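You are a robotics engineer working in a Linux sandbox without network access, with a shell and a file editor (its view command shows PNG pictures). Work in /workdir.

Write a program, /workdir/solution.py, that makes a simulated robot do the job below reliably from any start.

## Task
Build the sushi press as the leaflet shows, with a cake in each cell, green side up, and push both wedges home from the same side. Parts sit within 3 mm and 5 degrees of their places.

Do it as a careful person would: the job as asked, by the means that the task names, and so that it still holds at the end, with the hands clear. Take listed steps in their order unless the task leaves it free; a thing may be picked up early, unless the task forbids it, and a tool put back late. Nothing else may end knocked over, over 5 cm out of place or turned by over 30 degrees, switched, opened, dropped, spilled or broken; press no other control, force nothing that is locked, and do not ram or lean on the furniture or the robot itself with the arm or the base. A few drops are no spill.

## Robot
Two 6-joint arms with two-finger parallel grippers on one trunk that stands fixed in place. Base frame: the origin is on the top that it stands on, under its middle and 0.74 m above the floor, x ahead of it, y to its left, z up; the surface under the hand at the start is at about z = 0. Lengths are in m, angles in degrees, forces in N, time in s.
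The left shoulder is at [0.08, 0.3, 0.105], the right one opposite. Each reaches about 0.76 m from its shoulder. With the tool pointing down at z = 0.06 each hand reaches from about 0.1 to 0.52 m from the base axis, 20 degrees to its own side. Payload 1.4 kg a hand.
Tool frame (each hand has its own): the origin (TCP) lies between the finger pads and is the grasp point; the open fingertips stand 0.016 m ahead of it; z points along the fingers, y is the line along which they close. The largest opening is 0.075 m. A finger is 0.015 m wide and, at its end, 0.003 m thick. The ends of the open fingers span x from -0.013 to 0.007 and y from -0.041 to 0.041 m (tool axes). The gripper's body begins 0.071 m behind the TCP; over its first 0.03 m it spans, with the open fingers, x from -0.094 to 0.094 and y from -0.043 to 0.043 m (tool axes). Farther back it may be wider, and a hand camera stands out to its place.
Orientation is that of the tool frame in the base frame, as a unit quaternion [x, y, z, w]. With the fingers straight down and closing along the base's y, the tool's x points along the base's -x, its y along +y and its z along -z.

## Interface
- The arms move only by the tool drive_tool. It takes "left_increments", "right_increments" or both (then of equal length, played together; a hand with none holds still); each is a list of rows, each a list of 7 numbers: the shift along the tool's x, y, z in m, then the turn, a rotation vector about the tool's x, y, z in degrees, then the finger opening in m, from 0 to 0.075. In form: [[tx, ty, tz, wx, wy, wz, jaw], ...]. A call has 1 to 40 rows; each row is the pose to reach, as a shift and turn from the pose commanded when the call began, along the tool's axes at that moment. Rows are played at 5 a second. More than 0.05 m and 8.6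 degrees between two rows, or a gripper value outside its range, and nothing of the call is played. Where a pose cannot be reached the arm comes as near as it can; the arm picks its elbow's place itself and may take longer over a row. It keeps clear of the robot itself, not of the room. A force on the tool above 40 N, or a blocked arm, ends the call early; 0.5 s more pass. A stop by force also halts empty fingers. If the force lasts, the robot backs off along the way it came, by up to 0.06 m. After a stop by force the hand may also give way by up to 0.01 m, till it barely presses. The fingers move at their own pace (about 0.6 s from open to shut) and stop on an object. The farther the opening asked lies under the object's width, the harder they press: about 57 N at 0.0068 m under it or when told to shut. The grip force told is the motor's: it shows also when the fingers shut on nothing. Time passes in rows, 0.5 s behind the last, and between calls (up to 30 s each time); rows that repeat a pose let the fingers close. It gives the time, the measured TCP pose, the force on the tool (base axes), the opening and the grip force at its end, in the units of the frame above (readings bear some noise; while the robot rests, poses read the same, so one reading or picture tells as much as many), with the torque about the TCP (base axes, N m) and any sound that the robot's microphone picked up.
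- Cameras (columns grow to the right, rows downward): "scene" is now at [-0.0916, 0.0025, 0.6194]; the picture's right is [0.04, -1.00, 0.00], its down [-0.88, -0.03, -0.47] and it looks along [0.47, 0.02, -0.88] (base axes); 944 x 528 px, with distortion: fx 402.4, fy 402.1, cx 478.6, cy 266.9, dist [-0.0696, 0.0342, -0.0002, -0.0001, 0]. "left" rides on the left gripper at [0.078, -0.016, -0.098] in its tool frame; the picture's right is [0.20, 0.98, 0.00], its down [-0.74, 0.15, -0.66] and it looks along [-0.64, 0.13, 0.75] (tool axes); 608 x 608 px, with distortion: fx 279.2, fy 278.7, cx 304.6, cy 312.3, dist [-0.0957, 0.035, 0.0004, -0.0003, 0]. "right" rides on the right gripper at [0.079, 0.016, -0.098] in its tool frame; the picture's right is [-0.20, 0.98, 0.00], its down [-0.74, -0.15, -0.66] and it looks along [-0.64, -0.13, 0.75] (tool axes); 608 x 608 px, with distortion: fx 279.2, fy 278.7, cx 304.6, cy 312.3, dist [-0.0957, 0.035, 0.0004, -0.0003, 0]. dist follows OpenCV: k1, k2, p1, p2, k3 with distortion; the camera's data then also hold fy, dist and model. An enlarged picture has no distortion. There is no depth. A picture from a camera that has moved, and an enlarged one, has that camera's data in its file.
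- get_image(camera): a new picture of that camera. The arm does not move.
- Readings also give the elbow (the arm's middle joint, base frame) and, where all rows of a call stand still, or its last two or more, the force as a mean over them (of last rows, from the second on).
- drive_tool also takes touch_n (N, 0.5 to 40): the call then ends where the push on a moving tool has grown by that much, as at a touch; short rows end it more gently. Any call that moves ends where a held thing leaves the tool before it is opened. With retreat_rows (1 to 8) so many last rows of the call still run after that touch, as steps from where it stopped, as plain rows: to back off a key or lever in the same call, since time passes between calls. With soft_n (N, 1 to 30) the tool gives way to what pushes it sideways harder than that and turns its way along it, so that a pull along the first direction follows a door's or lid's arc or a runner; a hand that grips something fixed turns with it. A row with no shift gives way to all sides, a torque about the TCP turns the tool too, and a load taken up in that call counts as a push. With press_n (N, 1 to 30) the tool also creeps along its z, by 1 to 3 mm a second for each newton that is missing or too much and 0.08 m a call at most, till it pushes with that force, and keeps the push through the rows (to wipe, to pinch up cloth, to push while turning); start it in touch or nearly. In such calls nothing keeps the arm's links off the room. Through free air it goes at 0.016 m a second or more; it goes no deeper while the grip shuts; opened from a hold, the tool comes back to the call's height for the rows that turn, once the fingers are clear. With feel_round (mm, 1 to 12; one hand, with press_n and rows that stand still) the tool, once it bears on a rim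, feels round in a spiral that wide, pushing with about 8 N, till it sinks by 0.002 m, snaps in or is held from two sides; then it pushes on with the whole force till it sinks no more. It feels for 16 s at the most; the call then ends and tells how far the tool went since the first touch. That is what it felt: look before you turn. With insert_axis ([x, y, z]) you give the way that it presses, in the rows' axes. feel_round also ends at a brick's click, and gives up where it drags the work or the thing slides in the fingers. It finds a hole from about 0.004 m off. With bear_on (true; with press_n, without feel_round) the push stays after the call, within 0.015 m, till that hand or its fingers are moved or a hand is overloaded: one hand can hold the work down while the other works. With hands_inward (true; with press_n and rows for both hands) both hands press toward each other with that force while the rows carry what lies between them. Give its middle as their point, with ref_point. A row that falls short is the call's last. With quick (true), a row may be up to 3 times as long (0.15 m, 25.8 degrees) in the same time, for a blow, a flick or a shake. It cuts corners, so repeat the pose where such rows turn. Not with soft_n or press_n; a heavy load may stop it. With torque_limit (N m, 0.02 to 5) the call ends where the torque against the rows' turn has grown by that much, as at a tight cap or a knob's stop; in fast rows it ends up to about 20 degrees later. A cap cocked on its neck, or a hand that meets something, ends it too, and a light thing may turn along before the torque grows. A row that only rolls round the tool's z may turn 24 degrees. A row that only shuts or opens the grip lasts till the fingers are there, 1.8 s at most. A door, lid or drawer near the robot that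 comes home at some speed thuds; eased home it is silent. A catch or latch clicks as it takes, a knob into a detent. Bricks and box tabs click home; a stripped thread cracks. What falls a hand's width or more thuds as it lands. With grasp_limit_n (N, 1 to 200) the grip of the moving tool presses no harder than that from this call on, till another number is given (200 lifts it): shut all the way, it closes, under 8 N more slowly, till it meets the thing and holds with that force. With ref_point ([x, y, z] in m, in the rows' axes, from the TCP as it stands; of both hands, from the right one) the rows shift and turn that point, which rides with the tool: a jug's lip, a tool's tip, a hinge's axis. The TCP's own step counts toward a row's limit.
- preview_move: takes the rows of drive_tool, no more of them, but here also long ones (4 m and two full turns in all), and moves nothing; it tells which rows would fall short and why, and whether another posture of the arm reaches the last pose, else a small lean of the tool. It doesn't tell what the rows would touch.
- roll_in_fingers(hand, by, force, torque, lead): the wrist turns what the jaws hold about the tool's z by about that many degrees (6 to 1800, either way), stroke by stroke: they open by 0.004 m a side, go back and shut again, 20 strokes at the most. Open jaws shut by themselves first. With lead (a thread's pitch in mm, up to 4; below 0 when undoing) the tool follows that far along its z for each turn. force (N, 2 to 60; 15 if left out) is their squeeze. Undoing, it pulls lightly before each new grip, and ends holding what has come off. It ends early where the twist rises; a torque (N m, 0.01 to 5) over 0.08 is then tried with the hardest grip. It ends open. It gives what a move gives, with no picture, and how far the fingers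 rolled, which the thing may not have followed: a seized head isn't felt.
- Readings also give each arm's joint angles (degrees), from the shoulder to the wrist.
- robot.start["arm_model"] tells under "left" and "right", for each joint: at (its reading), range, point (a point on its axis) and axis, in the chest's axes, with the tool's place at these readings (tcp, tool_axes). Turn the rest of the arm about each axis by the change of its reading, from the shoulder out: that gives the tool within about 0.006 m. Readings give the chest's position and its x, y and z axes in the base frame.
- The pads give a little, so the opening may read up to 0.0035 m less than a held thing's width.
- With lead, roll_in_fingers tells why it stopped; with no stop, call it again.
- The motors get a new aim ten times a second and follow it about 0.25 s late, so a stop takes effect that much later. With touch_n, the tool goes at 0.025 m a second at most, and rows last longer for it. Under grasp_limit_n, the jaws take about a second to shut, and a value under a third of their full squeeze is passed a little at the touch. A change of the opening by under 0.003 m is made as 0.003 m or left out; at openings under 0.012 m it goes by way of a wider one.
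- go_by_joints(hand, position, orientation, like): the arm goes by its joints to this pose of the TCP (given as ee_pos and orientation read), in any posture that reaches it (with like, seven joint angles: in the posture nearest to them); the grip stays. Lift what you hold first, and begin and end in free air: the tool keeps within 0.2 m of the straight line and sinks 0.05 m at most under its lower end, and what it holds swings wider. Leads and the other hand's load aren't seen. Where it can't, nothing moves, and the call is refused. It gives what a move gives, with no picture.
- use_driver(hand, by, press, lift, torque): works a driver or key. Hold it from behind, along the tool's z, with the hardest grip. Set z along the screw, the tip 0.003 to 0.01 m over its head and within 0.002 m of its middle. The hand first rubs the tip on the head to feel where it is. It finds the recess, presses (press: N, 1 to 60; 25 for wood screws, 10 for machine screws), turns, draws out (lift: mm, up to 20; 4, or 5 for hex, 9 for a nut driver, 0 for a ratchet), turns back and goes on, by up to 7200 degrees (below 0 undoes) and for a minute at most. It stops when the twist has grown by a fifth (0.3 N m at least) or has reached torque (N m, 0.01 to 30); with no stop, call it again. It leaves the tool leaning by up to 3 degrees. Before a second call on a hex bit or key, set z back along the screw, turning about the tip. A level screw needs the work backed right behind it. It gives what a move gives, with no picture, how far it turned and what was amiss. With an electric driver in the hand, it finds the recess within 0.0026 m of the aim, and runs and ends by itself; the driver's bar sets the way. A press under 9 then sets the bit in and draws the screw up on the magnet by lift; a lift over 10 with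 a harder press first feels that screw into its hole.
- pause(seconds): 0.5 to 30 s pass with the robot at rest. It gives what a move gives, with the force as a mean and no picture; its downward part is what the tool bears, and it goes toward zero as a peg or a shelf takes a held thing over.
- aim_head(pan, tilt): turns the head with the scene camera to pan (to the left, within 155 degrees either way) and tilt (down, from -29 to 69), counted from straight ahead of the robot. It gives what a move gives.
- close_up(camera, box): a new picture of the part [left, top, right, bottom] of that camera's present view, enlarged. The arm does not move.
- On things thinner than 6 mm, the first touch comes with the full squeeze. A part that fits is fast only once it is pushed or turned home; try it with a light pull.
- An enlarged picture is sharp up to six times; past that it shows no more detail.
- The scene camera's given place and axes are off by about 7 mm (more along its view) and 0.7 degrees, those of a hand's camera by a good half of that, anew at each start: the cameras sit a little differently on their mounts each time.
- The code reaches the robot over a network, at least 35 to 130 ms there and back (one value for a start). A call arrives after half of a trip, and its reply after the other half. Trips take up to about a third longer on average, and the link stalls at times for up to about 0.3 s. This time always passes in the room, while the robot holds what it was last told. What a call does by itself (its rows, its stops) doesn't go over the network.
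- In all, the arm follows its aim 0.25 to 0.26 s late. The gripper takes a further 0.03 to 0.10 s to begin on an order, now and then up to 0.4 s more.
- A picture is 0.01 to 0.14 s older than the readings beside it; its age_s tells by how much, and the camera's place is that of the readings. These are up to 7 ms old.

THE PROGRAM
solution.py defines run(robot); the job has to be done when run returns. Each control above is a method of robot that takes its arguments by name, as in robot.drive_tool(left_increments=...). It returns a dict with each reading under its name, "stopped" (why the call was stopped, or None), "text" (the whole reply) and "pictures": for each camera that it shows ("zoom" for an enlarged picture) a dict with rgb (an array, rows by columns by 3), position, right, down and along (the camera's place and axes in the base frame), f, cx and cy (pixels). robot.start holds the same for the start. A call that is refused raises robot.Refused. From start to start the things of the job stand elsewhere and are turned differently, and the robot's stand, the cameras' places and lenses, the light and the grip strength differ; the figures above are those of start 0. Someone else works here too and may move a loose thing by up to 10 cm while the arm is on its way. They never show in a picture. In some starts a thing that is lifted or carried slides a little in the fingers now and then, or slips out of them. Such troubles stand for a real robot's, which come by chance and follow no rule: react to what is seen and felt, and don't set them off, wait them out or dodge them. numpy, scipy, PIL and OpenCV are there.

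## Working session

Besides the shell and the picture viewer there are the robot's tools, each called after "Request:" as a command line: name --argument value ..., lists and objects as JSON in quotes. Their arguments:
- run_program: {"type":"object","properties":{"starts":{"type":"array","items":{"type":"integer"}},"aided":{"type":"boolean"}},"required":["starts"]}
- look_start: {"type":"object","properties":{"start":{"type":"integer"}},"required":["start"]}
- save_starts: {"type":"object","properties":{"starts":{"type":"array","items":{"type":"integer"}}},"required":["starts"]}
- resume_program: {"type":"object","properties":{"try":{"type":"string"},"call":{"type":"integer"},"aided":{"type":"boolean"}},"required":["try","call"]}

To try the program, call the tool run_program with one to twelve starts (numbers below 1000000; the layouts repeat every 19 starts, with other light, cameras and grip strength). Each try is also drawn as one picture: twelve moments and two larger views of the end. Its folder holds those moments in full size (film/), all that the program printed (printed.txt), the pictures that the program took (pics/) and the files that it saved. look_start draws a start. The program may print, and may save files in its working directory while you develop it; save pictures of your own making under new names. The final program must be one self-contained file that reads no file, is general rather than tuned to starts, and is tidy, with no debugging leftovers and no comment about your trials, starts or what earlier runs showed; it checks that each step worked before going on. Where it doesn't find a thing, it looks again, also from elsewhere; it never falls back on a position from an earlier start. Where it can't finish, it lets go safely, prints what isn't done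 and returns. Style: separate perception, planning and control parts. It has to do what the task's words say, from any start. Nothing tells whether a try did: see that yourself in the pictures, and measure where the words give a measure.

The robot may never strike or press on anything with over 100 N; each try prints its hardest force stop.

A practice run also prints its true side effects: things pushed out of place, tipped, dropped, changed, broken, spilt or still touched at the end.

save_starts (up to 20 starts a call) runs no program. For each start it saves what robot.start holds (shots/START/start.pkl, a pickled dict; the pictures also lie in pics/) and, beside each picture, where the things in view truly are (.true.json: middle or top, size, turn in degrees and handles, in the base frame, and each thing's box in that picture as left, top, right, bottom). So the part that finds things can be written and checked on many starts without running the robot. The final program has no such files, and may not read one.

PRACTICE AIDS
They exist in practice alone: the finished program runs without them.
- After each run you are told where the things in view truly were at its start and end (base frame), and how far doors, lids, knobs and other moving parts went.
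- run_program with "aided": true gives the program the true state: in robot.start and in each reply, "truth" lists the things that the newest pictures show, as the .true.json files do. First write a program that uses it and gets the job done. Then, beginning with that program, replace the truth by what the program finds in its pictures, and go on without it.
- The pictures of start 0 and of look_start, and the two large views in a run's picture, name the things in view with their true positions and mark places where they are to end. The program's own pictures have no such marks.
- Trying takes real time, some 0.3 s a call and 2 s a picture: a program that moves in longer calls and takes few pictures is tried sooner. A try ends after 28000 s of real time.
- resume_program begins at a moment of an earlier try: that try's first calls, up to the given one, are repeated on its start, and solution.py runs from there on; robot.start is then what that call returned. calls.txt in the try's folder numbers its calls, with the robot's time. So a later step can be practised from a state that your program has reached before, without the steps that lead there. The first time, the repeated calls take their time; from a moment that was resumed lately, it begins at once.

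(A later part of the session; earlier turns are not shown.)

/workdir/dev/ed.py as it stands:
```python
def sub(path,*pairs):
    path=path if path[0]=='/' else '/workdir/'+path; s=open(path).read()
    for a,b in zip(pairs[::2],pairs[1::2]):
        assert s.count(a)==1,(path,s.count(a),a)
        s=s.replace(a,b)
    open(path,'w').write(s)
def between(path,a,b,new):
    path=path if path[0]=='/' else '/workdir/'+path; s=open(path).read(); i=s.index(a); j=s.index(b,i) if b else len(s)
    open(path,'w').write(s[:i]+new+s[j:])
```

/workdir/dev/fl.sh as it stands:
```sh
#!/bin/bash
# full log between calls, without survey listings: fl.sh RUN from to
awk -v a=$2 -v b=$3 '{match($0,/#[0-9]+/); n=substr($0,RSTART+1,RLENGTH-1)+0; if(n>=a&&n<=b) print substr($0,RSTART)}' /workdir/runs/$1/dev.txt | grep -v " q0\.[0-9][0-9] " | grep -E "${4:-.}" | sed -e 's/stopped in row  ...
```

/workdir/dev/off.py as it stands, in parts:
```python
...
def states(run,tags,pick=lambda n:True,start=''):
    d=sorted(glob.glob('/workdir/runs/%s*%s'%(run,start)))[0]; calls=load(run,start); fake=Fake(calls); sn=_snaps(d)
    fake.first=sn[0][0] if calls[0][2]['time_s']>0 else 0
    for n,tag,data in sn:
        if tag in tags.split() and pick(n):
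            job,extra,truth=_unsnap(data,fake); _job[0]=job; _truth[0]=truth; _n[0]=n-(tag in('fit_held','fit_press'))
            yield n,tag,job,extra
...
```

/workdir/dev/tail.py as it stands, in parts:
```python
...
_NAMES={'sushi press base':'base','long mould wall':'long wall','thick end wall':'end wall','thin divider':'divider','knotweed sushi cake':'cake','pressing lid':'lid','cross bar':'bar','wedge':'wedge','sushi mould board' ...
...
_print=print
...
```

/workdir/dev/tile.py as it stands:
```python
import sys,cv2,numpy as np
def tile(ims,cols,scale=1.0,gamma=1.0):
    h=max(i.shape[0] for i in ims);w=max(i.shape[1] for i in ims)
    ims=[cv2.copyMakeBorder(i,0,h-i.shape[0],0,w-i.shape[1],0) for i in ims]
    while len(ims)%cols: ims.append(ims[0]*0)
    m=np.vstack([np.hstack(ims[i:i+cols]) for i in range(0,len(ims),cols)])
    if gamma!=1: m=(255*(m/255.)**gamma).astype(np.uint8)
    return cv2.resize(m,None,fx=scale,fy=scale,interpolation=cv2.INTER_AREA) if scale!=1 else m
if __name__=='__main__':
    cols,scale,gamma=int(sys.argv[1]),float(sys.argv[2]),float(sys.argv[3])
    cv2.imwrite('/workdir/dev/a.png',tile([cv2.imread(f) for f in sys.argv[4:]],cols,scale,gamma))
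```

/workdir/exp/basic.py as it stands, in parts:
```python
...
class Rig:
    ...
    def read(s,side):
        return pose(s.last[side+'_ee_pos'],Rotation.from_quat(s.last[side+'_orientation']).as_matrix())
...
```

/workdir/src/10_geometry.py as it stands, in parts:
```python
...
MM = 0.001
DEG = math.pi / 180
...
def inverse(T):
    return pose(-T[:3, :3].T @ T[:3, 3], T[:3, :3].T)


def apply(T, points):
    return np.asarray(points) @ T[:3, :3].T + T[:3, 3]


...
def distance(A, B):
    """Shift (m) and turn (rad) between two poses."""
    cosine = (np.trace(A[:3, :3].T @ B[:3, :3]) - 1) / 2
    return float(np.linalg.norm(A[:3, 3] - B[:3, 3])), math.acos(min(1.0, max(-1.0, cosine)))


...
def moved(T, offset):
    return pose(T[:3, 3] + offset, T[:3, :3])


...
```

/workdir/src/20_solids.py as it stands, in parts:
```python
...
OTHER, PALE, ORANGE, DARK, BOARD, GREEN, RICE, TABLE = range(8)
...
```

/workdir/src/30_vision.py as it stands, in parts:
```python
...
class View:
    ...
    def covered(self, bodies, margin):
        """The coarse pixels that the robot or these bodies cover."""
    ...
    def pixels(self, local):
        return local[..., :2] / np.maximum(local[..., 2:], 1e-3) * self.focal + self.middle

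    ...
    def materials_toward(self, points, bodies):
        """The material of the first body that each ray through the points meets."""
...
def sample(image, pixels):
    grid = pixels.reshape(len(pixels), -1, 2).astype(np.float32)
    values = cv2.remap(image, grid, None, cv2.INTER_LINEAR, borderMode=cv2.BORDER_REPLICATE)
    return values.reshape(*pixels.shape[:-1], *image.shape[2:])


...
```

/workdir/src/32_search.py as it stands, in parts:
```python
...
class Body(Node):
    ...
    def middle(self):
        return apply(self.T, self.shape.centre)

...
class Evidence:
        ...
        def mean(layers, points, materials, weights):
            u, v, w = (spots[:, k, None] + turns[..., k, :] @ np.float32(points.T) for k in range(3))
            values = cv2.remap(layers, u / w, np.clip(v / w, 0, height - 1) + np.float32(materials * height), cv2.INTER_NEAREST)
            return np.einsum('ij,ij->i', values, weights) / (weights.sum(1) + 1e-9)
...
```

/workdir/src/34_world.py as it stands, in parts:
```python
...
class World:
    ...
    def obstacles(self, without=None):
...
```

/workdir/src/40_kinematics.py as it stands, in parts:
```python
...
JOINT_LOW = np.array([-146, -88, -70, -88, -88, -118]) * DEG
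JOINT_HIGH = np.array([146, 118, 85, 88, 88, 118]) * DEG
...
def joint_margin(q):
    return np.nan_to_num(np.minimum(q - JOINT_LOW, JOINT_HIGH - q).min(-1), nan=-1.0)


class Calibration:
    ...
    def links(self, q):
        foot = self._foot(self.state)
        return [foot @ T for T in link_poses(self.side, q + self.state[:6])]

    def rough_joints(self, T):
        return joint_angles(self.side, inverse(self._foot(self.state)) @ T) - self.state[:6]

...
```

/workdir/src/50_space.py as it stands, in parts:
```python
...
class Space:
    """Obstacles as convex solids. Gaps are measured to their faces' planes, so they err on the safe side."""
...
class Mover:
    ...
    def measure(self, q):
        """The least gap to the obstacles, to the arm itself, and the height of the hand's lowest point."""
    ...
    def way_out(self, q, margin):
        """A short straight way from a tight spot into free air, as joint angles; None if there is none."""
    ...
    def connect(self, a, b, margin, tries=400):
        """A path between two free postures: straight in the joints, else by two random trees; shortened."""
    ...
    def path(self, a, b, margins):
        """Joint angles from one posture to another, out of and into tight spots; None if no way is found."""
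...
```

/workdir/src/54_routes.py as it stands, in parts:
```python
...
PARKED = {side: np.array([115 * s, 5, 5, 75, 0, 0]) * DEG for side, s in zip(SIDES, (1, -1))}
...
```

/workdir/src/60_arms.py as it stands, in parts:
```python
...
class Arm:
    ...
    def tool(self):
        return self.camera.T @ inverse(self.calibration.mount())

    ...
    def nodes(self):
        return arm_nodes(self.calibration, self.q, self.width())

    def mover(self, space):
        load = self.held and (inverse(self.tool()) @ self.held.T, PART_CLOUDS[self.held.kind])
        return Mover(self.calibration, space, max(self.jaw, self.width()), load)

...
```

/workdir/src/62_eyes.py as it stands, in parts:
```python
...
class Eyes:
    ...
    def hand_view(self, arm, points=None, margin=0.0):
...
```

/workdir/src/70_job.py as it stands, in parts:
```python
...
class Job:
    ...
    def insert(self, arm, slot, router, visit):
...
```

```bash
cd /workdir && cat src/50_space.py; cat dev/off.py; dev/fl.sh 045_start36 385 396 | cut -c1-170 | head -20
```

```text
# ======================================================================================
# Planning: clearance and paths
# ======================================================================================
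SIGHT = 30 * MM
CARRY_HEIGHT = 60 * MM


class Cloud:
    """Points that ride on a moving frame, the room that they need, and a ball round them."""

    def __init__(self, points, room=0.0):
        self.points, self.room = np.asarray(points, np.float32), room
        self.centre = (self.points.min(0) + self.points.max(0)) / 2
        self.radius = float(np.linalg.norm(self.points - self.centre, axis=1).max())


FINGER_CLOUDS = {sign: [Cloud(skin(shape.solids[:1], 4 * MM)), Cloud(skin(shape.solids[1:], 8 * MM), 1.5 * MM)]
                 for sign, shape in FINGERS.items()}
PALM_CLOUD, CAMERA_CLOUD = Cloud(skin(PALM.solids, 12 * MM), 3 * MM), Cloud(skin(CAMERA_BODY.solids, 8 * MM), 4 * MM)
LINK_CLOUDS = {k: Cloud(skin(shape.solids, 25 * MM), 6 * MM) for k, shape in LINKS.items() if k >= 2}


class Space:
    """Obstacles as convex solids. Gaps are measured to their faces' planes, so they err on the safe side."""

    def __init__(self, nodes):
        most = max(node.shape.planes.shape[1] for node in nodes)
        stack = []
        for node in nodes:
            planes = node.shape.planes @ inverse(node.T)
            stack.append(np.concatenate([planes] + [planes[:, :1]] * (most - planes.shape[1]), 1))
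        self.planes = np.concatenate(stack).transpose(1, 0, 2).astype(np.float32)

    def gap(self, clouds):
        """The least gap to clouds given as (pose, cloud), up to SIGHT."""
        centres = np.array([T[:3, :3] @ cloud.centre + T[:3, 3] for T, cloud in clouds], np.float32)
        rough = (self.planes[..., :3] @ centres.T + self.planes[..., 3:]).max(0)
        least = SIGHT
        for (T, cloud), gaps in zip(clouds, rough.T):
            near = np.nonzero(gaps < cloud.radius + cloud.room + least)[0]
            if len(near):
                planes = self.planes[:, near] @ T.astype(np.float32)
                least = min(least, float((planes[..., :3] @ cloud.points.T + planes[..., 3:]).max(0).min()) - cloud.room)
        return least


def hand_frames(T, jaw, mount):
    """Poses of the two fingers, the palm and the camera."""
    return T @ shift(y=jaw / 2), T @ shift(y=-jaw / 2), T, T @ mount


def hand_nodes(T, jaw, mount):
    return [Node(*pair) for pair in zip(hand_frames(T, jaw, mount), (FINGERS[1], FINGERS[-1], PALM, CAMERA_BODY))]


def hand_clouds(T, jaw, mount):
    plus, minus, palm, camera = hand_frames(T, jaw, mount)
    return ([(plus, c) for c in FINGER_CLOUDS[1]] + [(minus, c) for c in FINGER_CLOUDS[-1]]
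            + [(palm, PALM_CLOUD), (camera, CAMERA_CLOUD)])


def lowest(clouds):
    return min(float((cloud.points @ T[2, :3]).min() + T[2, 3]) for T, cloud in clouds)


OWN_LINKS = {k: Space([Node(np.eye(4), LINKS[k])]) for k in (0, 1)}
OWN_LINKS[2] = Space([Node(np.eye(4), Shape([block((-40, 190), both(45), (0, 95))]))])


class Mover:
    """One arm, with its jaws at some opening and perhaps a load, among obstacles."""

    def __init__(self, calibration, space, jaw, load=None):
        self.calibration, self.space, self.jaw, self.load = calibration, space, jaw, load
        self.mount = calibration.mount()

    def clouds(self, T):
        carried = [(T @ self.load[0], self.load[1])] if self.load else []
        return hand_clouds(T, self.jaw, self.mount) + carried

    def measure(self, q):
        """The least gap to the obstacles, to the arm itself, and the height of the hand's lowest point."""
        links = self.calibration.links(q)
        clouds = self.clouds(links[-1])
        gap = self.space.gap(clouds + [(links[k], cloud) for k, cloud in LINK_CLOUDS.items()])
        own = SIGHT
        for k, space in OWN_LINKS.items():
            back = inverse(links[k])
            own = min(own, space.gap([(back @ T, cloud) for T, cloud in clouds]))
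        return gap, own, lowest(clouds)

    def gap(self, q, spare=0.5 * DEG):
        """The least gap in a posture. That to the arm itself counts less, as the robot keeps a margin of its own there."""
        if joint_margin(q) < spare:
            return -1.0
        gap, own, _ = self.measure(q)
        return min(gap, own / 3 + 1 * MM)

    def is_free(self, q, margin):
        if joint_margin(q) < 1.5 * DEG:
            return False
        gap, own, height = self.measure(q)
        return gap >= margin and own >= min(margin, 9 * MM) and height >= CARRY_HEIGHT

    def straight(self, A, B, step=8 * MM):
        """Joint angles along the tool's straight way; None where they would have to leap."""
        qs = self.calibration.rough_joints(np.array([A] + line(A, B, step, 3 * DEG)))
        return qs if np.abs(np.diff(qs, axis=0)).max() < 15 * DEG else None

    def way_out(self, q, margin):
        """A short straight way from a tight spot into free air, as joint angles; None if there is none."""
        if self.is_free(q, margin):
            return [q]
        T = self.calibration.links(q)[-1]
        home = unit((ARM_FOOT[self.calibration.side] - T[:3, 3]) * (1, 1, 0))
        spare = min(joint_margin(q) - 1 * DEG, 0.5 * DEG)
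        tight = min(self.gap(q, spare) - 0.7 * MM, 4 * MM)
        options = [(up + 0.8 * abs(back) + 0.9 * abs(front) + 0.0012 * lean, up, back, front, lean)
                   for up in (0, 0.015, 0.03, 0.05, 0.075, 0.1) for back in (0, 0.03, 0.07, 0.12, -0.04)
                   for front in (0, 0.04, 0.09) for lean in (0, 12, 25)]
        for _, up, back, front, lean in sorted(options)[1:]:
            end = pose(T[:3, 3] + up * Z + back * home - front * X, rotation(np.cross(Z, home) * lean * DEG) @ T[:3, :3])
            if self.is_free(self.calibration.rough_joints(end), margin):
                qs = self.straight(T, end)
                if qs is not None and all(self.gap(step, spare) >= tight for step in qs[1:]):
                    return [q] + list(qs[1:])
        return None

    def sweeps_free(self, a, b, margin):
        count = math.ceil(travel(a, b) / (1.6 * margin))
        order = sorted(range(1, count), key=lambda i: -(i & -i))
        return all(self.is_free(a + (b - a) * i / count, margin) for i in order)

    def connect(self, a, b, margin, tries=400):
        """A path between two free postures: straight in the joints, else by two random trees; shortened."""
        if self.sweeps_free(a, b, margin):
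            return [a, b]
        rng = np.random.default_rng(1)
        trees = [[(a, None)], [(b, None)]]
        for attempt in range(tries):
            grown, other = trees[attempt % 2], trees[1 - attempt % 2]
            width = min(1.0, 0.3 + attempt / 60) * np.array([25, 30, 30, 35, 30, 40]) * DEG
            goal = np.clip(a + (b - a) * rng.random() + rng.normal(size=6) * width - np.array([0, 12, 0, 10, 0, 0]) * DEG,
                           JOINT_LOW + 3 * DEG, JOINT_HIGH - 3 * DEG)
            near = min(grown, key=lambda node: travel(node[0], goal))
            goal = near[0] + (goal - near[0]) * min(1.0, 0.25 / travel(near[0], goal))
            if not (self.is_free(goal, margin) and self.sweeps_free(near[0], goal, margin)):
                continue
            grown.append((goal, near))
            for mate in sorted(other, key=lambda node: travel(node[0], goal))[:2]:
                if self.sweeps_free(goal, mate[0], margin):
                    path = branch(grown[-1])[::-1] + branch(mate)
                    return self.shorten(path if attempt % 2 == 0 else path[::-1], margin, rng)
        return None

    def shorten(self, path, margin, rng):
        for _ in range(25):
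            i, j = sorted(rng.choice(len(path) - 1, 2, replace=False))
            a, b = (path[k] + (path[k + 1] - path[k]) * rng.random() for k in (i, j))
            if self.sweeps_free(a, b, margin):
                path = path[:i + 1] + [a, b] + path[j + 1:]
        return path

    def path(self, a, b, margins):
        """Joint angles from one posture to another, out of and into tight spots; None if no way is found."""
        for margin in margins:
            leave, enter = self.way_out(a, margin), self.way_out(b, margin)
            middle = leave and enter and self.connect(leave[-1], enter[-1], margin)
            if middle:
                return leave[:-1] + middle + enter[-2::-1]
        return None

    def viewpoints(self, target, reaches, hiders, count):
        """Free postures in which the hand's camera sees a point, above the fingers in its picture."""
        rng = np.random.default_rng(2)
        angles = rng.uniform((-180, 125, -180), (180, 178, 180), (3000, 3))
        cameras = np.tile(np.eye(4), (len(angles), 1, 1))
        cameras[:, :3, :3] = Rotation.from_euler('ZYZ', angles, degrees=True).as_matrix()
        cameras[:, :3, 3] = target - cameras[:, :3, 2] * rng.uniform(*reaches, (len(angles), 1))
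        qs = self.calibration.rough_joints(cameras @ turn(X, -20 * DEG) @ inverse(self.mount))
        fit = joint_margin(qs) > 6 * DEG
        return list(itertools.islice((q for q, T in zip(qs[fit], cameras[fit])
                                      if in_sight(T[:3, 3], target[None], hiders, 0.0)[0] and self.is_free(q, 26 * MM)), count))


def travel(a, b):
    """About how far the hand's farthest point goes between two postures."""
    return float(np.linalg.norm((b - a) * (0.5, 0.45, 0.4, 0.27, 0.2, 0.16))) + 1e-9


def branch(node):
    return [node[0]] + (branch(node[1]) if node[1] else [])

# offline access to the snapshots of a run with the present code
import sys,os,glob,pickle; sys.path.insert(0,'/workdir')
os.environ['REPLAY']='1'; os.makedirs('/tmp/off',exist_ok=True); os.system('rm -rf /tmp/off/ov'); os.chdir('/tmp/off')
for f in sorted(glob.glob('/workdir/src/*.py'))+['/workdir/dev/tail.py']: exec(compile(open(f).read(),f,'exec'))
from dev.pics import *; from dev.tile import tile
_SNAP[0]=False; _log=sys.stdout
class Fake:
    def __init__(s,calls): s.calls=calls
    def close_up(s,**kw):
        _n[0]+=1; c=s.calls[_n[0]-s.first]; assert c[0]=='close_up',c[0]
        _truth[0]=c[2].get('truth') or _truth[0]
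        return dict(c[2],pictures={'zoom':pic(c)})
    class Refused(Exception): pass
def states(run,tags,pick=lambda n:True,start=''):
    d=sorted(glob.glob('/workdir/runs/%s*%s'%(run,start)))[0]; calls=load(run,start); fake=Fake(calls); sn=_snaps(d)
    fake.first=sn[0][0] if calls[0][2]['time_s']>0 else 0
    for n,tag,data in sn:
        if tag in tags.split() and pick(n):
            job,extra,truth=_unsnap(data,fake); _job[0]=job; _truth[0]=truth; _n[0]=n-(tag in('fit_held','fit_press'))
            yield n,tag,job,extra
def show(files,cols=4,scale=.62): cv2.imwrite('/workdir/dev/a.png',tile([cv2.imread(f) for f in files],cols,scale))
#385 held True 0.18/193 moved [-0.1 -0.2 0.1 -0.1 0.3 0.1] w 40.0 err [3.8 4.8 -8.9] yaw -89/92 tilt 0/24
#385 press left True 0.66/373 cam moved [-0.1 0.2 0.5 -0. 0. -0. ]
#386 drive left 2 [0.7 0.2 -0.4] T8.0 F [0.9 1.8 -0.1] w 40.0 
#386 feel_to left 1.0 [0.1 -0.9 0.3] 0.5 deg
#387 check False 0.00/0 [0. 0. 0. 0. 0. 0.]
#387 PUT left w45 tilt 20 cam-high jaw 61 g0.0 c0.0 at [182.5 -40.9 48. ]
#392 held True 0.42/110 moved [3.8 0.2 -1.7 0.6 -5.6 -0. ] w 40.0 err [6.1 4.7 -1. ] yaw 90/-90 tilt 84/67
#394 drive left 3 [-7. 0.3 13.3] T5.0 F [-0.4 0.4 2.3] w 40.0 
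#394 feel_to left 3.2 [1.6 -1.1 2.5] 0.8 deg
#396 PICK right cake right w45 tilt 0 jaw 71 g0.8 c0.0 at [202.1 -42.4 25.6] 
#396 !! right cake: no free way for the left arm.
#396 !! right cake: no free way for the left arm.
#396 !! right cake: no free way for the left arm.
#396 !! right cake: no free way for the left arm.
#396 !! right cake: no free way for the left arm.
#396 !! right cake: no free way for the left arm.
#396 !! right cake: no free way for the left arm.
#396 !! right cake: no free way for the left arm.
#396 !! right cake: no free way for the left arm.
#396 !! right cake: no free way for the left arm.
```

```bash
cd /workdir && cat > dev/q.py <<'E'
exec(open('/workdir/dev/off.py').read())
for n,tag,job,extra in states('045','pick',lambda n:n==396,'36'):
    arm=job.arms['left']; m=job.mover(arm)
    _print(arm.q/DEG, joint_margin(arm.q)/DEG, np.array(m.measure(arm.q))/MM, arm.tool()[:3,3]/MM, arm.tool()[:3,2]*100, JOINT_LOW/DEG,JOINT_HIGH/DEG)
    for mg in (10*MM,5*MM):
        a=m.way_out(arm.q,mg); b=m.way_out(PARKED['left'],mg); _print(a and len(a), b and len(b), a and b and m.connect(a[-1],b[-1],mg) is not None)
    T=m.calibration.links(arm.q)[-1]
    for nd in job.world.obstacles()+job.arms['right'].nodes():
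        mm=arm.mover(Space([nd])); g=mm.measure(arm.q)[0]
        if g<25*MM: _print(getattr(nd,'kind','?'),nd.T[:3,3]/MM,g/MM)
    for d in (Z,-X,Y,X,-Y):
        _print(d,[(np.array(m.measure(m.calibration.rough_joints(moved(T,k*MM*d))))[:2]/MM).round().tolist()+[round(joint_margin(m.calibration.rough_joints(moved(T,k*MM*d)))/DEG)] for k in (8,16,30,50,100)])
    break
E
python3 dev/q.py; dev/fl.sh 045_start36 329 386 'PICK|PUT|held|shut|loose|!!' | cut -c1-170
```

```text
[-87.1  18.6  13.4  58.   28.2  93. ] 24.956024123052128 [-8.  30.  54.5] [180.1 -41.2  70.9] [ 43.8  -1.3 -89.9] [-146.  -88.  -70.  -88.  -88. -118.] [146. 118.  85.  88.  88. 118.]
None 1 None
None 1 None
? [0. 0. 0.] -7.9665006548166275
cake [211.6 -42.4  24.6] 7.287029642611742
[0. 0. 1.] [[-8.0, 30.0, 25], [-8.0, 30.0, 25], [-7.0, 30.0, 24], [-7.0, 30.0, 19], [-5.0, 30.0, 8]]
[-1. -0. -0.] [[-14.0, 30.0, 26], [-22.0, 30.0, 28], [-34.0, 30.0, 27], [-48.0, 30.0, 26], [-46.0, 30.0, 21]]
[0. 1. 0.] [[-8.0, 30.0, 25], [-8.0, 30.0, 25], [-7.0, 30.0, 25], [-6.0, 30.0, 24], [-2.0, 30.0, 23]]
[1. 0. 0.] [[-2.0, 30.0, 24], [4.0, 30.0, 22], [7.0, 30.0, 20], [11.0, 30.0, 16], [-3.0, 30.0, 8]]
[-0. -1. -0.] [[-8.0, 30.0, 25], [-8.0, 30.0, 25], [-9.0, 30.0, 25], [-9.0, 30.0, 25], [-20.0, 30.0, 18]]
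#329 PICK right cake left w45 tilt 42 cam-low jaw 63 g1.8 c0.0 at [140.9 -227. 28.7] 
#338 loose cake True 0.25/109 moved [4.2 1.8 5.3 -0.5 -1.8 -0.3] cam [1.6 -0.6 -0.5 -0. 0. -0.1] err [-1.8 1.8 -0. ] yaw 149/-30 tilt 8/8
#343 !! right cake: the fingers met something on their way to the cake.
#354 PICK right cake left w45 tilt 41 cam-low jaw 63 g2.6 c0.0 at [143. -215.8 32.1] 
#362 loose cake True 0.13/190 moved [-0.3 -0.4 0.2 0.1 -0.1 0.1] cam [0.2 0.2 0.2 -0.1 -0. -0.2] err [-1.3 2. 0.3] yaw 150/-30 tilt 8/8
#367 shut 2.0 w 41.6 N 1.4
#370 shut 2.0 w 40.0 N 2.4
#372 held True 0.16/196 moved [-0.4 0.2 0.1 0.2 0.9 0.3] w 40.0 err [-1.2 2.2 0.6] yaw 149/-31 tilt 8/9
#373 PUT left w45 tilt 46 cam-low jaw 55 g0.0 c2.8 drop 0.031 at [311.4 -88. 85.3]
#378 held True 0.22/201 moved [0.9 0.5 4.7 -0.6 19.5 -1.3] w 40.0 err [2.8 5.9 -8.3] yaw -88/91 tilt 20/0
#380 held True 0.22/164 moved [-0.3 -0.1 0.8 0.4 1.5 0.8] w 40.0 err [4.7 5.1 -7.2] yaw -90/90 tilt 2/20
#383 held True 0.20/193 moved [1.1 -0. -1.1 0.5 3.1 0.4] w 40.0 err [3.8 4.5 -8. ] yaw -90/91 tilt 3/21
#385 held True 0.18/193 moved [-0.1 -0.2 0.1 -0.1 0.3 0.1] w 40.0 err [3.8 4.8 -8.9] yaw -89/92 tilt 0/24
```

```bash
cd /workdir/runs/045_start36/ov && python3 /workdir/dev/tile.py 3 0.75 1 362_*loose* 372_*held* 378_*held* 380_*held* 385_*held* 392_*held*; cd /workdir; grep -n "def green_match" -A22 src/30_vision.py
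```

```text
157:    def green_match(self, bodies):
158-        """How much of the green that the picture or the bodies show is common to both."""
159-        rows, columns = np.nonzero(~self.covered([], 0.0)[::3, ::3])
160-        pixels = 6.0 * np.c_[columns, rows]
161-        expected = self.materials_toward(self.camera.T[:3, 3] + self.rays(pixels), bodies) == GREEN
162-        seen = self.green[3 * rows, 3 * columns]
163-        return (expected & seen).sum() / ((expected | seen).sum() + 1)
164-
165-
166-def in_the_way(nodes, eye, points):
167-    """The nodes that the rays from the eye through the points may meet."""
168-    if not len(points) or not nodes:
169-        return []
170-    rays = (points - eye) / np.linalg.norm(points - eye, axis=1, keepdims=True)
171-    centres = np.array([apply(node.T, node.shape.centre) for node in nodes]) - eye
172-    reach = np.array([node.shape.radius for node in nodes]) + 6 * MM
173-    met = (centres ** 2).sum(1) - np.maximum((rays @ centres.T).max(0), 0) ** 2 < reach ** 2
174-    return [node for node, near in zip(nodes, met) if near]
175-
176-
177-def in_sight(eye, points, nodes, grow):
178-    """Which points the nodes, grown by that much, leave in sight of the eye."""
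179-    seen = np.ones(len(points), bool)
```

View /workdir/dev/a.png

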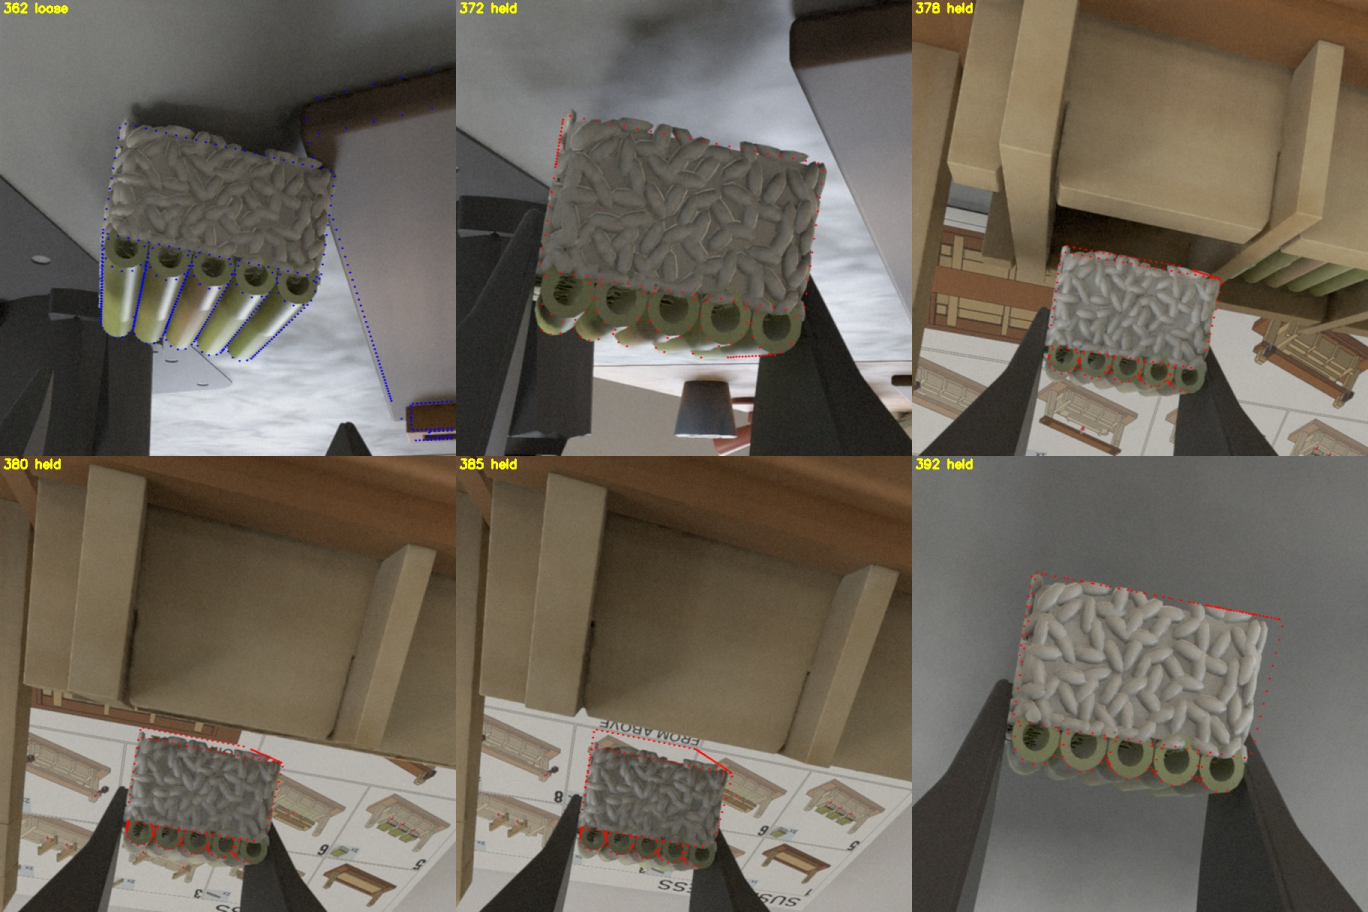

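```bash
cd /workdir && sed -n 1,200p src/30_vision.py; grep -n "class Shape" -A48 src/20_solids.py
```

```text
# ======================================================================================
# Perception: pictures, and fitting shapes to their edges
# ======================================================================================
class Node:
    """Something whose pose is estimated: a camera, or a body with a shape. It may ride on another node."""

    def __init__(self, local, shape=None, carrier=None):
        self.local, self.shape, self.carrier = local, shape, carrier

    @property
    def T(self):
        return self.local if self.carrier is None else self.carrier.T @ self.local

    @T.setter
    def T(self, T):
        self.local = T if self.carrier is None else inverse(self.carrier.T) @ T

    def ride_on(self, carrier):
        T = self.T
        self.carrier = carrier
        self.T = T


def told_pose(picture):
    u, _, vt = np.linalg.svd(np.column_stack([picture['right'], picture['down'], picture['along']]))
    return pose(picture['position'], u @ vt)


# Colour of each material against the table's: mean, deviation and correlations of log(R/G), log(G/B) and log(G).
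# Pale wood looks warmer in the shade of other wood.
COLOURS = ((PALE, 1.0, (0.16, 0.30, 0.05), (0.027, 0.038, 0.27), (0.84, -0.65, -0.49)),
           (PALE, 0.3, (0.26, 0.44, -0.4), (0.04, 0.07, 0.35), (0.8, -0.55, -0.55)),
           (ORANGE, 1.0, (0.40, 0.44, -0.53), (0.05, 0.08, 0.27), (0.87, -0.22, -0.2)),
           (DARK, 1.0, (0.29, 0.22, -0.9), (0.062, 0.087, 0.33), (0.91, -0.61, -0.63)),
           (BOARD, 1.0, (0.18, 0.14, -0.61), (0.028, 0.039, 0.24), (0.82, -0.53, -0.53)),
           (GREEN, 1.0, (0.0, 0.49, 0.02), (0.046, 0.1, 0.18), (-0.23, -0.29, -0.37)),
           (GREEN, 0.2, (0.05, 0.68, -0.6), (0.05, 0.13, 0.35), (0.0, -0.3, -0.4)),
           (RICE, 1.0, (0.045, 0.067, -0.1), (0.037, 0.051, 0.3), (0.91, -0.65, -0.71)),
           (TABLE, 1.0, (0.0, 0.0, -0.05), (0.018, 0.02, 0.17), (0.67, -0.45, -0.4)))
MISTAKEN_FOR = {OTHER: dict.fromkeys(range(8), 1.0), PALE: {RICE: 0.3}, ORANGE: {DARK: 0.7, BOARD: 0.4},
                DARK: {ORANGE: 0.6, BOARD: 0.6, OTHER: 0.4}, BOARD: {DARK: 0.6, RICE: 0.4}, GREEN: {PALE: 0.4},
                RICE: {TABLE: 0.9, OTHER: 0.5}, TABLE: {RICE: 0.9}}
LIKENESS = np.array([[1.0 if a == b else MISTAKEN_FOR[a].get(b, 0.0) for b in range(8)] for a in range(8)], np.float32)
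# How little the colour of a polished material says in a camera that may face the window.
GLOSS = np.array([{DARK: 0.55, ORANGE: 0.25}.get(material, 0.0) for material in range(8)])


def material_chances(rgb, white):
    """For each pixel, the chance of each material. An overexposed red or green may be brighter than it reads."""
    logs = np.log((rgb + 4) / (white + 4)).astype(np.float32)
    features = logs @ np.array([[1, 0, 0], [-1, 1, 1], [0, -1, 0]], np.float32)
    clipped = (rgb > (242, 242, 999)) & (rgb[..., 2:] < 228)
    density = np.zeros(rgb.shape[:2] + (8,), np.float32)
    density[..., OTHER] = 2.0
    for material, weight, mean, deviation, (a, b, c) in COLOURS:
        covariance = np.outer(deviation, deviation) * [[1, a, b], [a, 1, c], [b, c, 1]] + np.diag([0.01, 0.01, 0.1]) ** 2
        root = np.linalg.inv(np.linalg.cholesky(covariance))
        errors = features - np.float32(mean)
        errors[clipped] = np.maximum(errors[clipped], -0.8 * np.broadcast_to(np.float32(deviation), errors.shape)[clipped])
        density[..., material] += weight * np.linalg.det(root) * (1 + ((errors @ root.T.astype(np.float32)) ** 2).sum(-1) / 4) ** -3.5
    return density / density.sum(-1, keepdims=True)


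NEAREST = 0.02


def cut_at_camera(corners):
    """Corners for the part of a convex solid that lies well in front of the camera."""
    front, back = corners[corners[:, 2] > NEAREST, None], corners[corners[:, 2] <= NEAREST]
    cuts = back + (front - back) * (NEAREST - back[:, 2:]) / (front[..., 2:] - back[:, 2:])
    return np.vstack([front[:, 0], cuts.reshape(-1, 3)])


class View:
    """An enlarged picture, the camera node that took it, and the parts of the robot that hid things in it."""

    def __init__(self, picture, camera, screens, slack, glare=False):
        self.camera, self.screens, self.slack, self.glare = camera, list(screens), slack, glare
        self.focal = np.full(2, float(picture['f']))
        self.middle = np.array([picture['cx'], picture['cy']], float) - 0.5
        self.rgb = np.ascontiguousarray(picture['rgb'][..., :3])
        self.size = np.array(self.rgb.shape[1::-1])
        self.smooth = cv2.GaussianBlur(self.rgb.astype(np.float32), (0, 0), 0.7)
        self.coarse = cv2.GaussianBlur(self.smooth, (0, 0), 0.8)[::2, ::2]
        self.chances = self.likeness = self.green = None

    def table_colour(self):
        """The colour of the table: the least warm of the larger areas in front of the robot. None if too little shows."""
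        rows, columns = np.indices(self.coarse.shape[:2])
        spots = self.on_level(2 * np.stack([columns, rows], -1), 0.0)
        near = (np.abs(spots[..., 0] - 0.27) < 0.2) & (np.abs(spots[..., 1]) < 0.4) & ~self.covered([], 10 * MM)
        colours = self.coarse[near & (self.coarse[..., 1] > 50)]
        if len(colours) < 2000:
            return None
        warmth = np.log(colours[:, 0] / np.maximum(colours[:, 2], 1))
        return np.median(colours[warmth < np.percentile(warmth, 10) + 0.12], axis=0)

    def classify(self, white):
        self.chances = material_chances(self.coarse, white)
        self.likeness = self.chances @ LIKENESS.T
        self.green = (np.log((self.coarse + 4) / (white + 4)) @ (-1, 1.5, -0.5) > 0.12) & (self.coarse[..., 0] < 245)

    def look_up(self, layers, pixels, which):
        columns = np.clip((pixels[..., 0] * 0.5 + 0.5).astype(int), 0, layers.shape[1] - 1)
        rows = np.clip((pixels[..., 1] * 0.5 + 0.5).astype(int), 0, layers.shape[0] - 1)
        return layers[rows, columns, which]

    def covered(self, bodies, margin):
        """The coarse pixels that the robot or these bodies cover."""
        mask, back = np.zeros(self.coarse.shape[:2], np.uint8), inverse(self.camera.T)
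        for node, grow in [(b, margin) for b in bodies] + [(s, margin + self.slack) for s in self.screens]:
            for solid in node.shape.solids:
                local = apply(back @ node.T, solid.corners)
                if local[:, 2].max() > NEAREST:
                    local = cut_at_camera(local)
                    outline = cv2.convexHull(np.clip(self.pixels(local) / 2, -2e4, 2e4).round().astype(np.int32))
                    cv2.fillConvexPoly(mask, outline, 1)
                    cv2.polylines(mask, [outline], True, 1, int(np.clip(grow * self.focal[0] / local[:, 2].mean(), 1, 100)))
        return mask > 0

    def pixels(self, local):
        return local[..., :2] / np.maximum(local[..., 2:], 1e-3) * self.focal + self.middle

    def project(self, points):
        return self.pixels(apply(inverse(self.camera.T), points))

    def inside(self, pixels, border=3):
        return ((pixels > border) & (pixels < self.size - 1 - border)).all(-1)

    def shows(self, body):
        return self.inside(self.project(apply(body.T, body.shape.points[::8]))).any()

    def rays(self, pixels):
        flat = (np.asarray(pixels, float) - self.middle) / self.focal
        return np.concatenate([flat, np.ones_like(flat[..., :1])], -1) @ self.camera.T[:3, :3].T

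    def on_level(self, pixels, height):
        rays, eye = self.rays(pixels), self.camera.T[:3, 3]
        return eye + rays * ((height - eye[2]) / np.minimum(rays[..., 2:], -1e-3))

    def unhidden(self, points, bodies):
        eye = self.camera.T[:3, 3]
        seen = in_sight(eye, points, bodies, -0.1 * MM)
        seen[seen] = in_sight(eye, points[seen], self.screens, self.slack)
        return seen

    def materials_toward(self, points, bodies):
        """The material of the first body that each ray through the points meets."""
        nearest, materials = np.full(len(points), np.inf), np.full(len(points), TABLE)
        for body in in_the_way(bodies, self.camera.T[:3, 3], points):
            share, which = body.shape.entry(body.T, self.camera.T[:3, 3], points)
            materials = np.where(share < nearest, body.shape.materials[which], materials)
            nearest = np.minimum(share, nearest)
        return materials

    def green_match(self, bodies):
        """How much of the green that the picture or the bodies show is common to both."""
        rows, columns = np.nonzero(~self.covered([], 0.0)[::3, ::3])
        pixels = 6.0 * np.c_[columns, rows]
        expected = self.materials_toward(self.camera.T[:3, 3] + self.rays(pixels), bodies) == GREEN
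        seen = self.green[3 * rows, 3 * columns]
        return (expected & seen).sum() / ((expected | seen).sum() + 1)


def in_the_way(nodes, eye, points):
    """The nodes that the rays from the eye through the points may meet."""
    if not len(points) or not nodes:
        return []
    rays = (points - eye) / np.linalg.norm(points - eye, axis=1, keepdims=True)
    centres = np.array([apply(node.T, node.shape.centre) for node in nodes]) - eye
    reach = np.array([node.shape.radius for node in nodes]) + 6 * MM
    met = (centres ** 2).sum(1) - np.maximum((rays @ centres.T).max(0), 0) ** 2 < reach ** 2
    return [node for node, near in zip(nodes, met) if near]


def in_sight(eye, points, nodes, grow):
    """Which points the nodes, grown by that much, leave in sight of the eye."""
    seen = np.ones(len(points), bool)
    for node in in_the_way(nodes, eye, points):
        seen[seen] = node.shape.entry(node.T, eye, points[seen], grow)[0] > 1
    return seen


def sample(image, pixels):
    grid = pixels.reshape(len(pixels), -1, 2).astype(np.float32)
    values = cv2.remap(image, grid, None, cv2.INTER_LINEAR, borderMode=cv2.BORDER_REPLICATE)
    return values.reshape(*pixels.shape[:-1], *image.shape[2:])


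EDGE_RADIUS = 0.6 * MM


class Trace:
    """The visible edge points of one body in one view, and the picture's edges near them."""

    def __init__(self, view, body, bodies, most=700):
        self.view, self.body = view, body
        shape, T = body.shape, inverse(view.camera.T) @ body.T
        local = apply(T, shape.points)
43:class Shape:
44-    """A union of solids. Given a spacing, it gets points along its true edges and over its faces.
45-
46-    Crispness tells how well these edges show in pictures, against those of planed wood.
47-    """
48-
49-    def __init__(self, solids, spacing=None, crispness=1.0):
50-        self.solids, self.crispness = solids, crispness
51-        most = max(len(s.planes) for s in solids)
52-        self.planes = np.array([np.vstack([s.planes] + [s.planes[:1]] * (most - len(s.planes))) for s in solids])
53-        self.materials = np.array([s.material for s in solids])
54-        self.corners = np.vstack([s.corners for s in solids])
55-        self.low, self.high = self.corners.min(0), self.corners.max(0)
56-        self.centre, self.radius = (self.low + self.high) / 2, np.linalg.norm(self.high - self.low) / 2
57-        if spacing:
58-            self._find_edges(spacing)
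59-            self._find_faces()
60-
61-    def material_at(self, points):
62-        inside = ((points @ self.planes[..., :3].reshape(-1, 3).T).reshape(len(points), *self.planes.shape[:2])
63-                  + self.planes[..., 3]).max(2) < 0
64-        return np.where(inside.any(1), self.materials[inside.argmax(1)], -1)
65-
66-    def _find_edges(self, spacing):
67-        """Keeps the solids' edges that are creases or borders between materials in the union."""
68-        angles = (np.arange(48) + 0.5) * 2 * math.pi / 48
69-        found, taken = [], set()
70-        for a, b in (edge for solid in self.solids for edge in solid.edges()):
71-            length = np.linalg.norm(b - a)
72-            count, tangent = round(length / spacing - 0.2), (b - a) / length
73-            if count < 1:
74-                continue
75-            u = unit(np.cross(tangent, Z if abs(tangent[2]) < 0.9 else X))
76-            ring = np.outer(np.cos(angles), u) + np.outer(np.sin(angles), np.cross(tangent, u))
77-            points = a + np.outer((np.arange(count) + 0.5) / count, b - a)
78-            around = self.material_at((points[:, None] + 0.15 * MM * ring).reshape(-1, 3)).reshape(count, -1)
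79-            for point, material in zip(points, around):
80-                full = material >= 0
81-                starts, ends = np.nonzero(full & ~np.roll(full, 1))[0], np.nonzero(full & ~np.roll(full, -1))[0]
82-                key = tuple(np.round(point / (0.5 * spacing))) + tuple(np.round(np.abs(tangent), 1)) + (full.sum(),)
83-                if len(starts) != 1 or key in taken:
84-                    continue
85-                i, j = starts[0], ends[0]
86-                if full.sum() != 24 or material[i] != material[j]:
87-                    taken.add(key)
88-                    found.append((point, tangent, (unit(ring[i] + ring[i - 1]), unit(ring[j] + ring[(j + 1) % 48])),
89-                                  (-np.cross(tangent, ring[i]), np.cross(tangent, ring[j])),
90-                                  (material[i], material[j])))
91-        self.points, self.tangents, self.flanks, self.normals, self.flank_materials = map(np.array, zip(*found))
```

```bash
cd /workdir && python3 - <<'E'
import sys; sys.path.insert(0,'dev')
from ed import *
sub('src/30_vision.py','''        return (expected & seen).sum() / ((expected | seen).sum() + 1)
''','''        return (expected & seen).sum() / ((expected | seen).sum() + 1)

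    def rice_spots(self, cake):
        """Points in the camera's frame toward which a cake's rice shows, at the cake's distance."""
        rows, columns = np.nonzero(~self.covered([], 2 * MM)[::2, ::2])
        eye, rays = self.camera.T[:3, 3], self.rays(4.0 * np.c_[columns, rows])
        rays = rays[self.materials_toward(eye + rays, [cake]) == RICE] @ self.camera.T[:3, :3]
        return rays * apply(inverse(self.camera.T), cake.middle())[2]

    def grain(self, spots):
        """The pattern of light and dark at such points, on the scale of rice grains."""
        grey, scale = np.log(self.smooth.mean(-1) + 4), self.focal[0] * MM / spots[0, 2]
        fine, broad = (cv2.GaussianBlur(grey, (0, 0), width * scale) for width in (0.4, 1.3))
        return np.tanh(sample(fine - broad, self.pixels(spots)) / 0.04)
''')
E
cat > dev/q.py <<'E'
exec(open('/workdir/dev/off.py').read())
import sys
for st in sys.argv[2:]:
  prev=None
  for n,tag,job,extra in states(sys.argv[1],'fit_held',start=st):
    arm=extra[0]
    if arm.held.kind!='cake': prev=None; continue
    _n[0]=n-1
    view=job.eyes.hand_view(arm); b=arm.held
    ts=[t for t in _truth[0] if _NAMES.get(t['name'])=='cake']
    t=min(ts,key=lambda t:np.linalg.norm(b.middle()-t['centre'])) if ts else None
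    loc=apply(inverse(arm.camera.T),np.array(t['centre'],float)) if t else np.zeros(3)
    if prev and n-prev[3]<14: _print(st,n,'%.2f'%np.corrcoef(prev[1],view.grain(prev[0]))[0,1],len(prev[0]),(loc-prev[2])/MM,end=' | ')
    else: _print()
    sp=view.rice_spots(b); prev=(sp,view.grain(sp),loc,n) if len(sp)>50 else None
E
python3 dev/q.py 045 36 19 23 2>&1 | cut -c1-400
```

```text
36 293 0.73 2350 [-2.   0.8 -0.7] | 36 296 0.71 1566 [-2.  -0.4  0.3] | 36 298 0.35 2025 [ 0.2  0.9 -0.1] | 
36 319 0.87 3562 [-0.5 -0.9 -1.6] | 36 321 0.89 1926 [1.7 2.  2.3] | 36 324 0.61 1926 [-1.5 -0.6 -1.1] | 36 326 0.58 3262 [-0.2  0.4 -0.4] | 
36 378 0.19 4318 [-6.8 -0.1 -4.9] | 36 380 0.63 1539 [ 0.5 -0.4  1.4] | 36 383 0.86 1332 [ 0.6 -0.3 -0.9] | 36 385 0.83 1369 [-0.7  0.8  0.7] | 36 392 -0.05 1400 [10.  -2.7  0.5] | 
19 353 0.74 3381 [-2.4 -1.9 -2.6] | 19 356 0.75 1987 [ 0.8  0.6 -0.4] | 19 358 0.52 3347 [ 1.  -0.1 -1.2] | 
19 385 0.16 3558 [ 5.  -6.5  0.5] | 19 387 0.89 1944 [1.3 0.7 0.6] | 19 390 0.63 1767 [ 0.9 -1.1  0.2] | 19 392 0.43 2798 [-0.8  0.7  0.1] | 
19 457 0.08 2906 [ 6.6 12.2 17.6] | 19 460 0.49 1380 [0.6 2.4 0. ] | 19 466 0.17 1443 [ 0.2  8.7 -5. ] | 19 471 0.06 2360 [-0.7 -0.1  1. ] | 19 475 0.10 1551 [ 1.2  0.8 -2.5] | 19 479 0.01 2360 [-0.1  6.9 -5. ] | 
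19 540 0.47 247 [-0.3  5.9  4. ] | 19 543 0.81 232 [-0.1 -0.5 -0.5] | 19 546 0.90 243 [0.2 1.4 0.5] | 19 548 0.81 242 [ 0.9  0.7 -0.5] | 
23 259 0.46 3571 [ 3.8 -5.8 -6.7] | 23 262 0.81 1900 [ 1.7  0.4 -0.2] | 23 264 0.50 3069 [-0.3  1.1  0.9] | 
23 343 0.86 3210 [ 0.9 -1.  -0.2] | 23 345 0.93 1825 [-2.2  1.4 -2. ] | 23 348 0.62 1809 [-0.9 -0.5  1.2] | 23 350 0.39 2980 [ 0.8  0.1 -0.4] | 
23 373 0.12 3735 [ 3.4 -4.8 -9.9] | 23 375 0.72 1908 [ 1.  -0.1  0.7] | 23 378 0.59 1882 [-0.5 -0.4 -0.3] | 23 380 0.27 3049 [0.5 0.8 0.6] | 
```

```bash
cd /workdir && cat > dev/q.py <<'E'
exec(open('/workdir/dev/off.py').read())
import sys
def best(view,sp,g0):
    grey, scale = np.log(view.smooth.mean(-1) + 4), view.focal[0] * MM / sp[0, 2]
    fine, broad = (cv2.GaussianBlur(grey, (0, 0), width * scale) for width in (0.4, 1.3))
    im=np.tanh((fine-broad)/0.04)
    o=np.stack(np.meshgrid(*[np.arange(-8,8.1,.5)]*2),-1).reshape(-1,2)
    v=sample(im,view.pixels(sp)[None]+o[:,None]*scale)
    v=v-v.mean(1,keepdims=True); g=g0-g0.mean()
    c=v@g/np.linalg.norm(v,axis=1)/np.linalg.norm(g); k=c.argmax(); return c[k],o[k]
for st in sys.argv[2:]:
  prev=None
  for n,tag,job,extra in states(sys.argv[1],'fit_held',start=st):
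    arm=extra[0]
    if arm.held.kind!='cake': prev=None; continue
    _n[0]=n-1
    view=job.eyes.hand_view(arm); b=arm.held
    if prev and n-prev[3]<14: _print(n,'%.2f %s'%best(view,prev[0],prev[1]),end=' | ')
    else: _print(); _print(st,end=': ')
    sp=view.rice_spots(b); prev=(sp,view.grain(sp),0,n) if len(sp)>50 else None
E
python3 dev/q.py 045 36 19 23 22 24 25 2>&1 | cut -c1-300
```

```text
36: 293 0.75 [-0.5  0. ] | 296 0.71 [0. 0.] | 298 0.35 [0. 0.] | 
36: 319 0.87 [0. 0.] | 321 0.89 [0. 0.] | 324 0.61 [0. 0.] | 326 0.58 [0. 0.] | 
36: 378 0.47 [-1.  0.] | 380 0.63 [0. 0.] | 383 0.86 [0. 0.] | 385 0.83 [0. 0.] | 392 0.41 [ 1.  -3.5] | 
19: 353 0.74 [0. 0.] | 356 0.75 [0. 0.] | 358 0.52 [0. 0.] | 
19: 385 0.18 [ 0.5 -5. ] | 387 0.89 [0. 0.] | 390 0.63 [0. 0.] | 392 0.43 [0. 0.] | 
19: 457 0.19 [ 0. -7.] | 460 0.90 [0.5 2.5] | 466 0.76 [1.  5.5] | 471 0.64 [ 1. -4.] | 475 0.65 [-1.   4.5] | 479 0.59 [0. 5.] | 
19: 540 0.76 [-0.5  3. ] | 543 0.87 [-0.5  0. ] | 546 0.90 [0. 0.] | 548 0.82 [0. 0.] | 
23: 259 0.64 [ 0.5 -0.5] | 262 0.81 [0. 0.] | 264 0.51 [0.  0.5] | 
23: 343 0.87 [0. 0.] | 345 0.93 [0. 0.] | 348 0.62 [0. 0.] | 350 0.39 [0. 0.] | 
23: 373 0.13 [ 0.  -0.5] | 375 0.72 [0. 0.] | 378 0.59 [0. 0.] | 380 0.49 [0.5 3. ] | 
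22: 225 0.63 [ 0. -2.] | 227 0.91 [0. 0.] | 230 0.80 [0. 0.] | 232 0.68 [0. 0.] | 
22: 252 0.60 [ 0.5 -0.5] | 254 0.90 [0. 0.] | 258 0.65 [0. 0.] | 260 0.89 [0. 0.] | 
22: 282 0.12 [ 0.5 -4.5] | 285 0.56 [0. 0.] | 287 0.75 [0. 0.] | 290 0.55 [0. 0.] | 292 0.40 [1.5 5.5] | 
24: 266 0.87 [0. 0.] | 268 0.94 [0. 0.] | 272 0.76 [0. 0.] | 274 0.99 [0. 0.] | 
24: 299 0.50 [0. 0.] | 302 0.82 [0. 0.] | 305 0.57 [0. 0.] | 307 0.46 [0. 0.] | 
24: 331 0.69 [0. 0.] | 334 0.78 [0. 0.] | 336 0.90 [0. 0.] | 
25: 256 0.62 [-0.5  0. ] | 260 0.69 [0. 0.] | 262 0.60 [0. 0.] | 
25: 306 0.64 [ 0.5 -0.5] | 308 0.95 [0. 0.] | 311 0.82 [0. 0.] | 313 0.64 [0. 0.] | 
25: 337 0.35 [ 0.  -0.5] | 339 0.71 [0. 0.] | 342 0.71 [0. 0.] | 344 0.50 [0. 0.] | 
```

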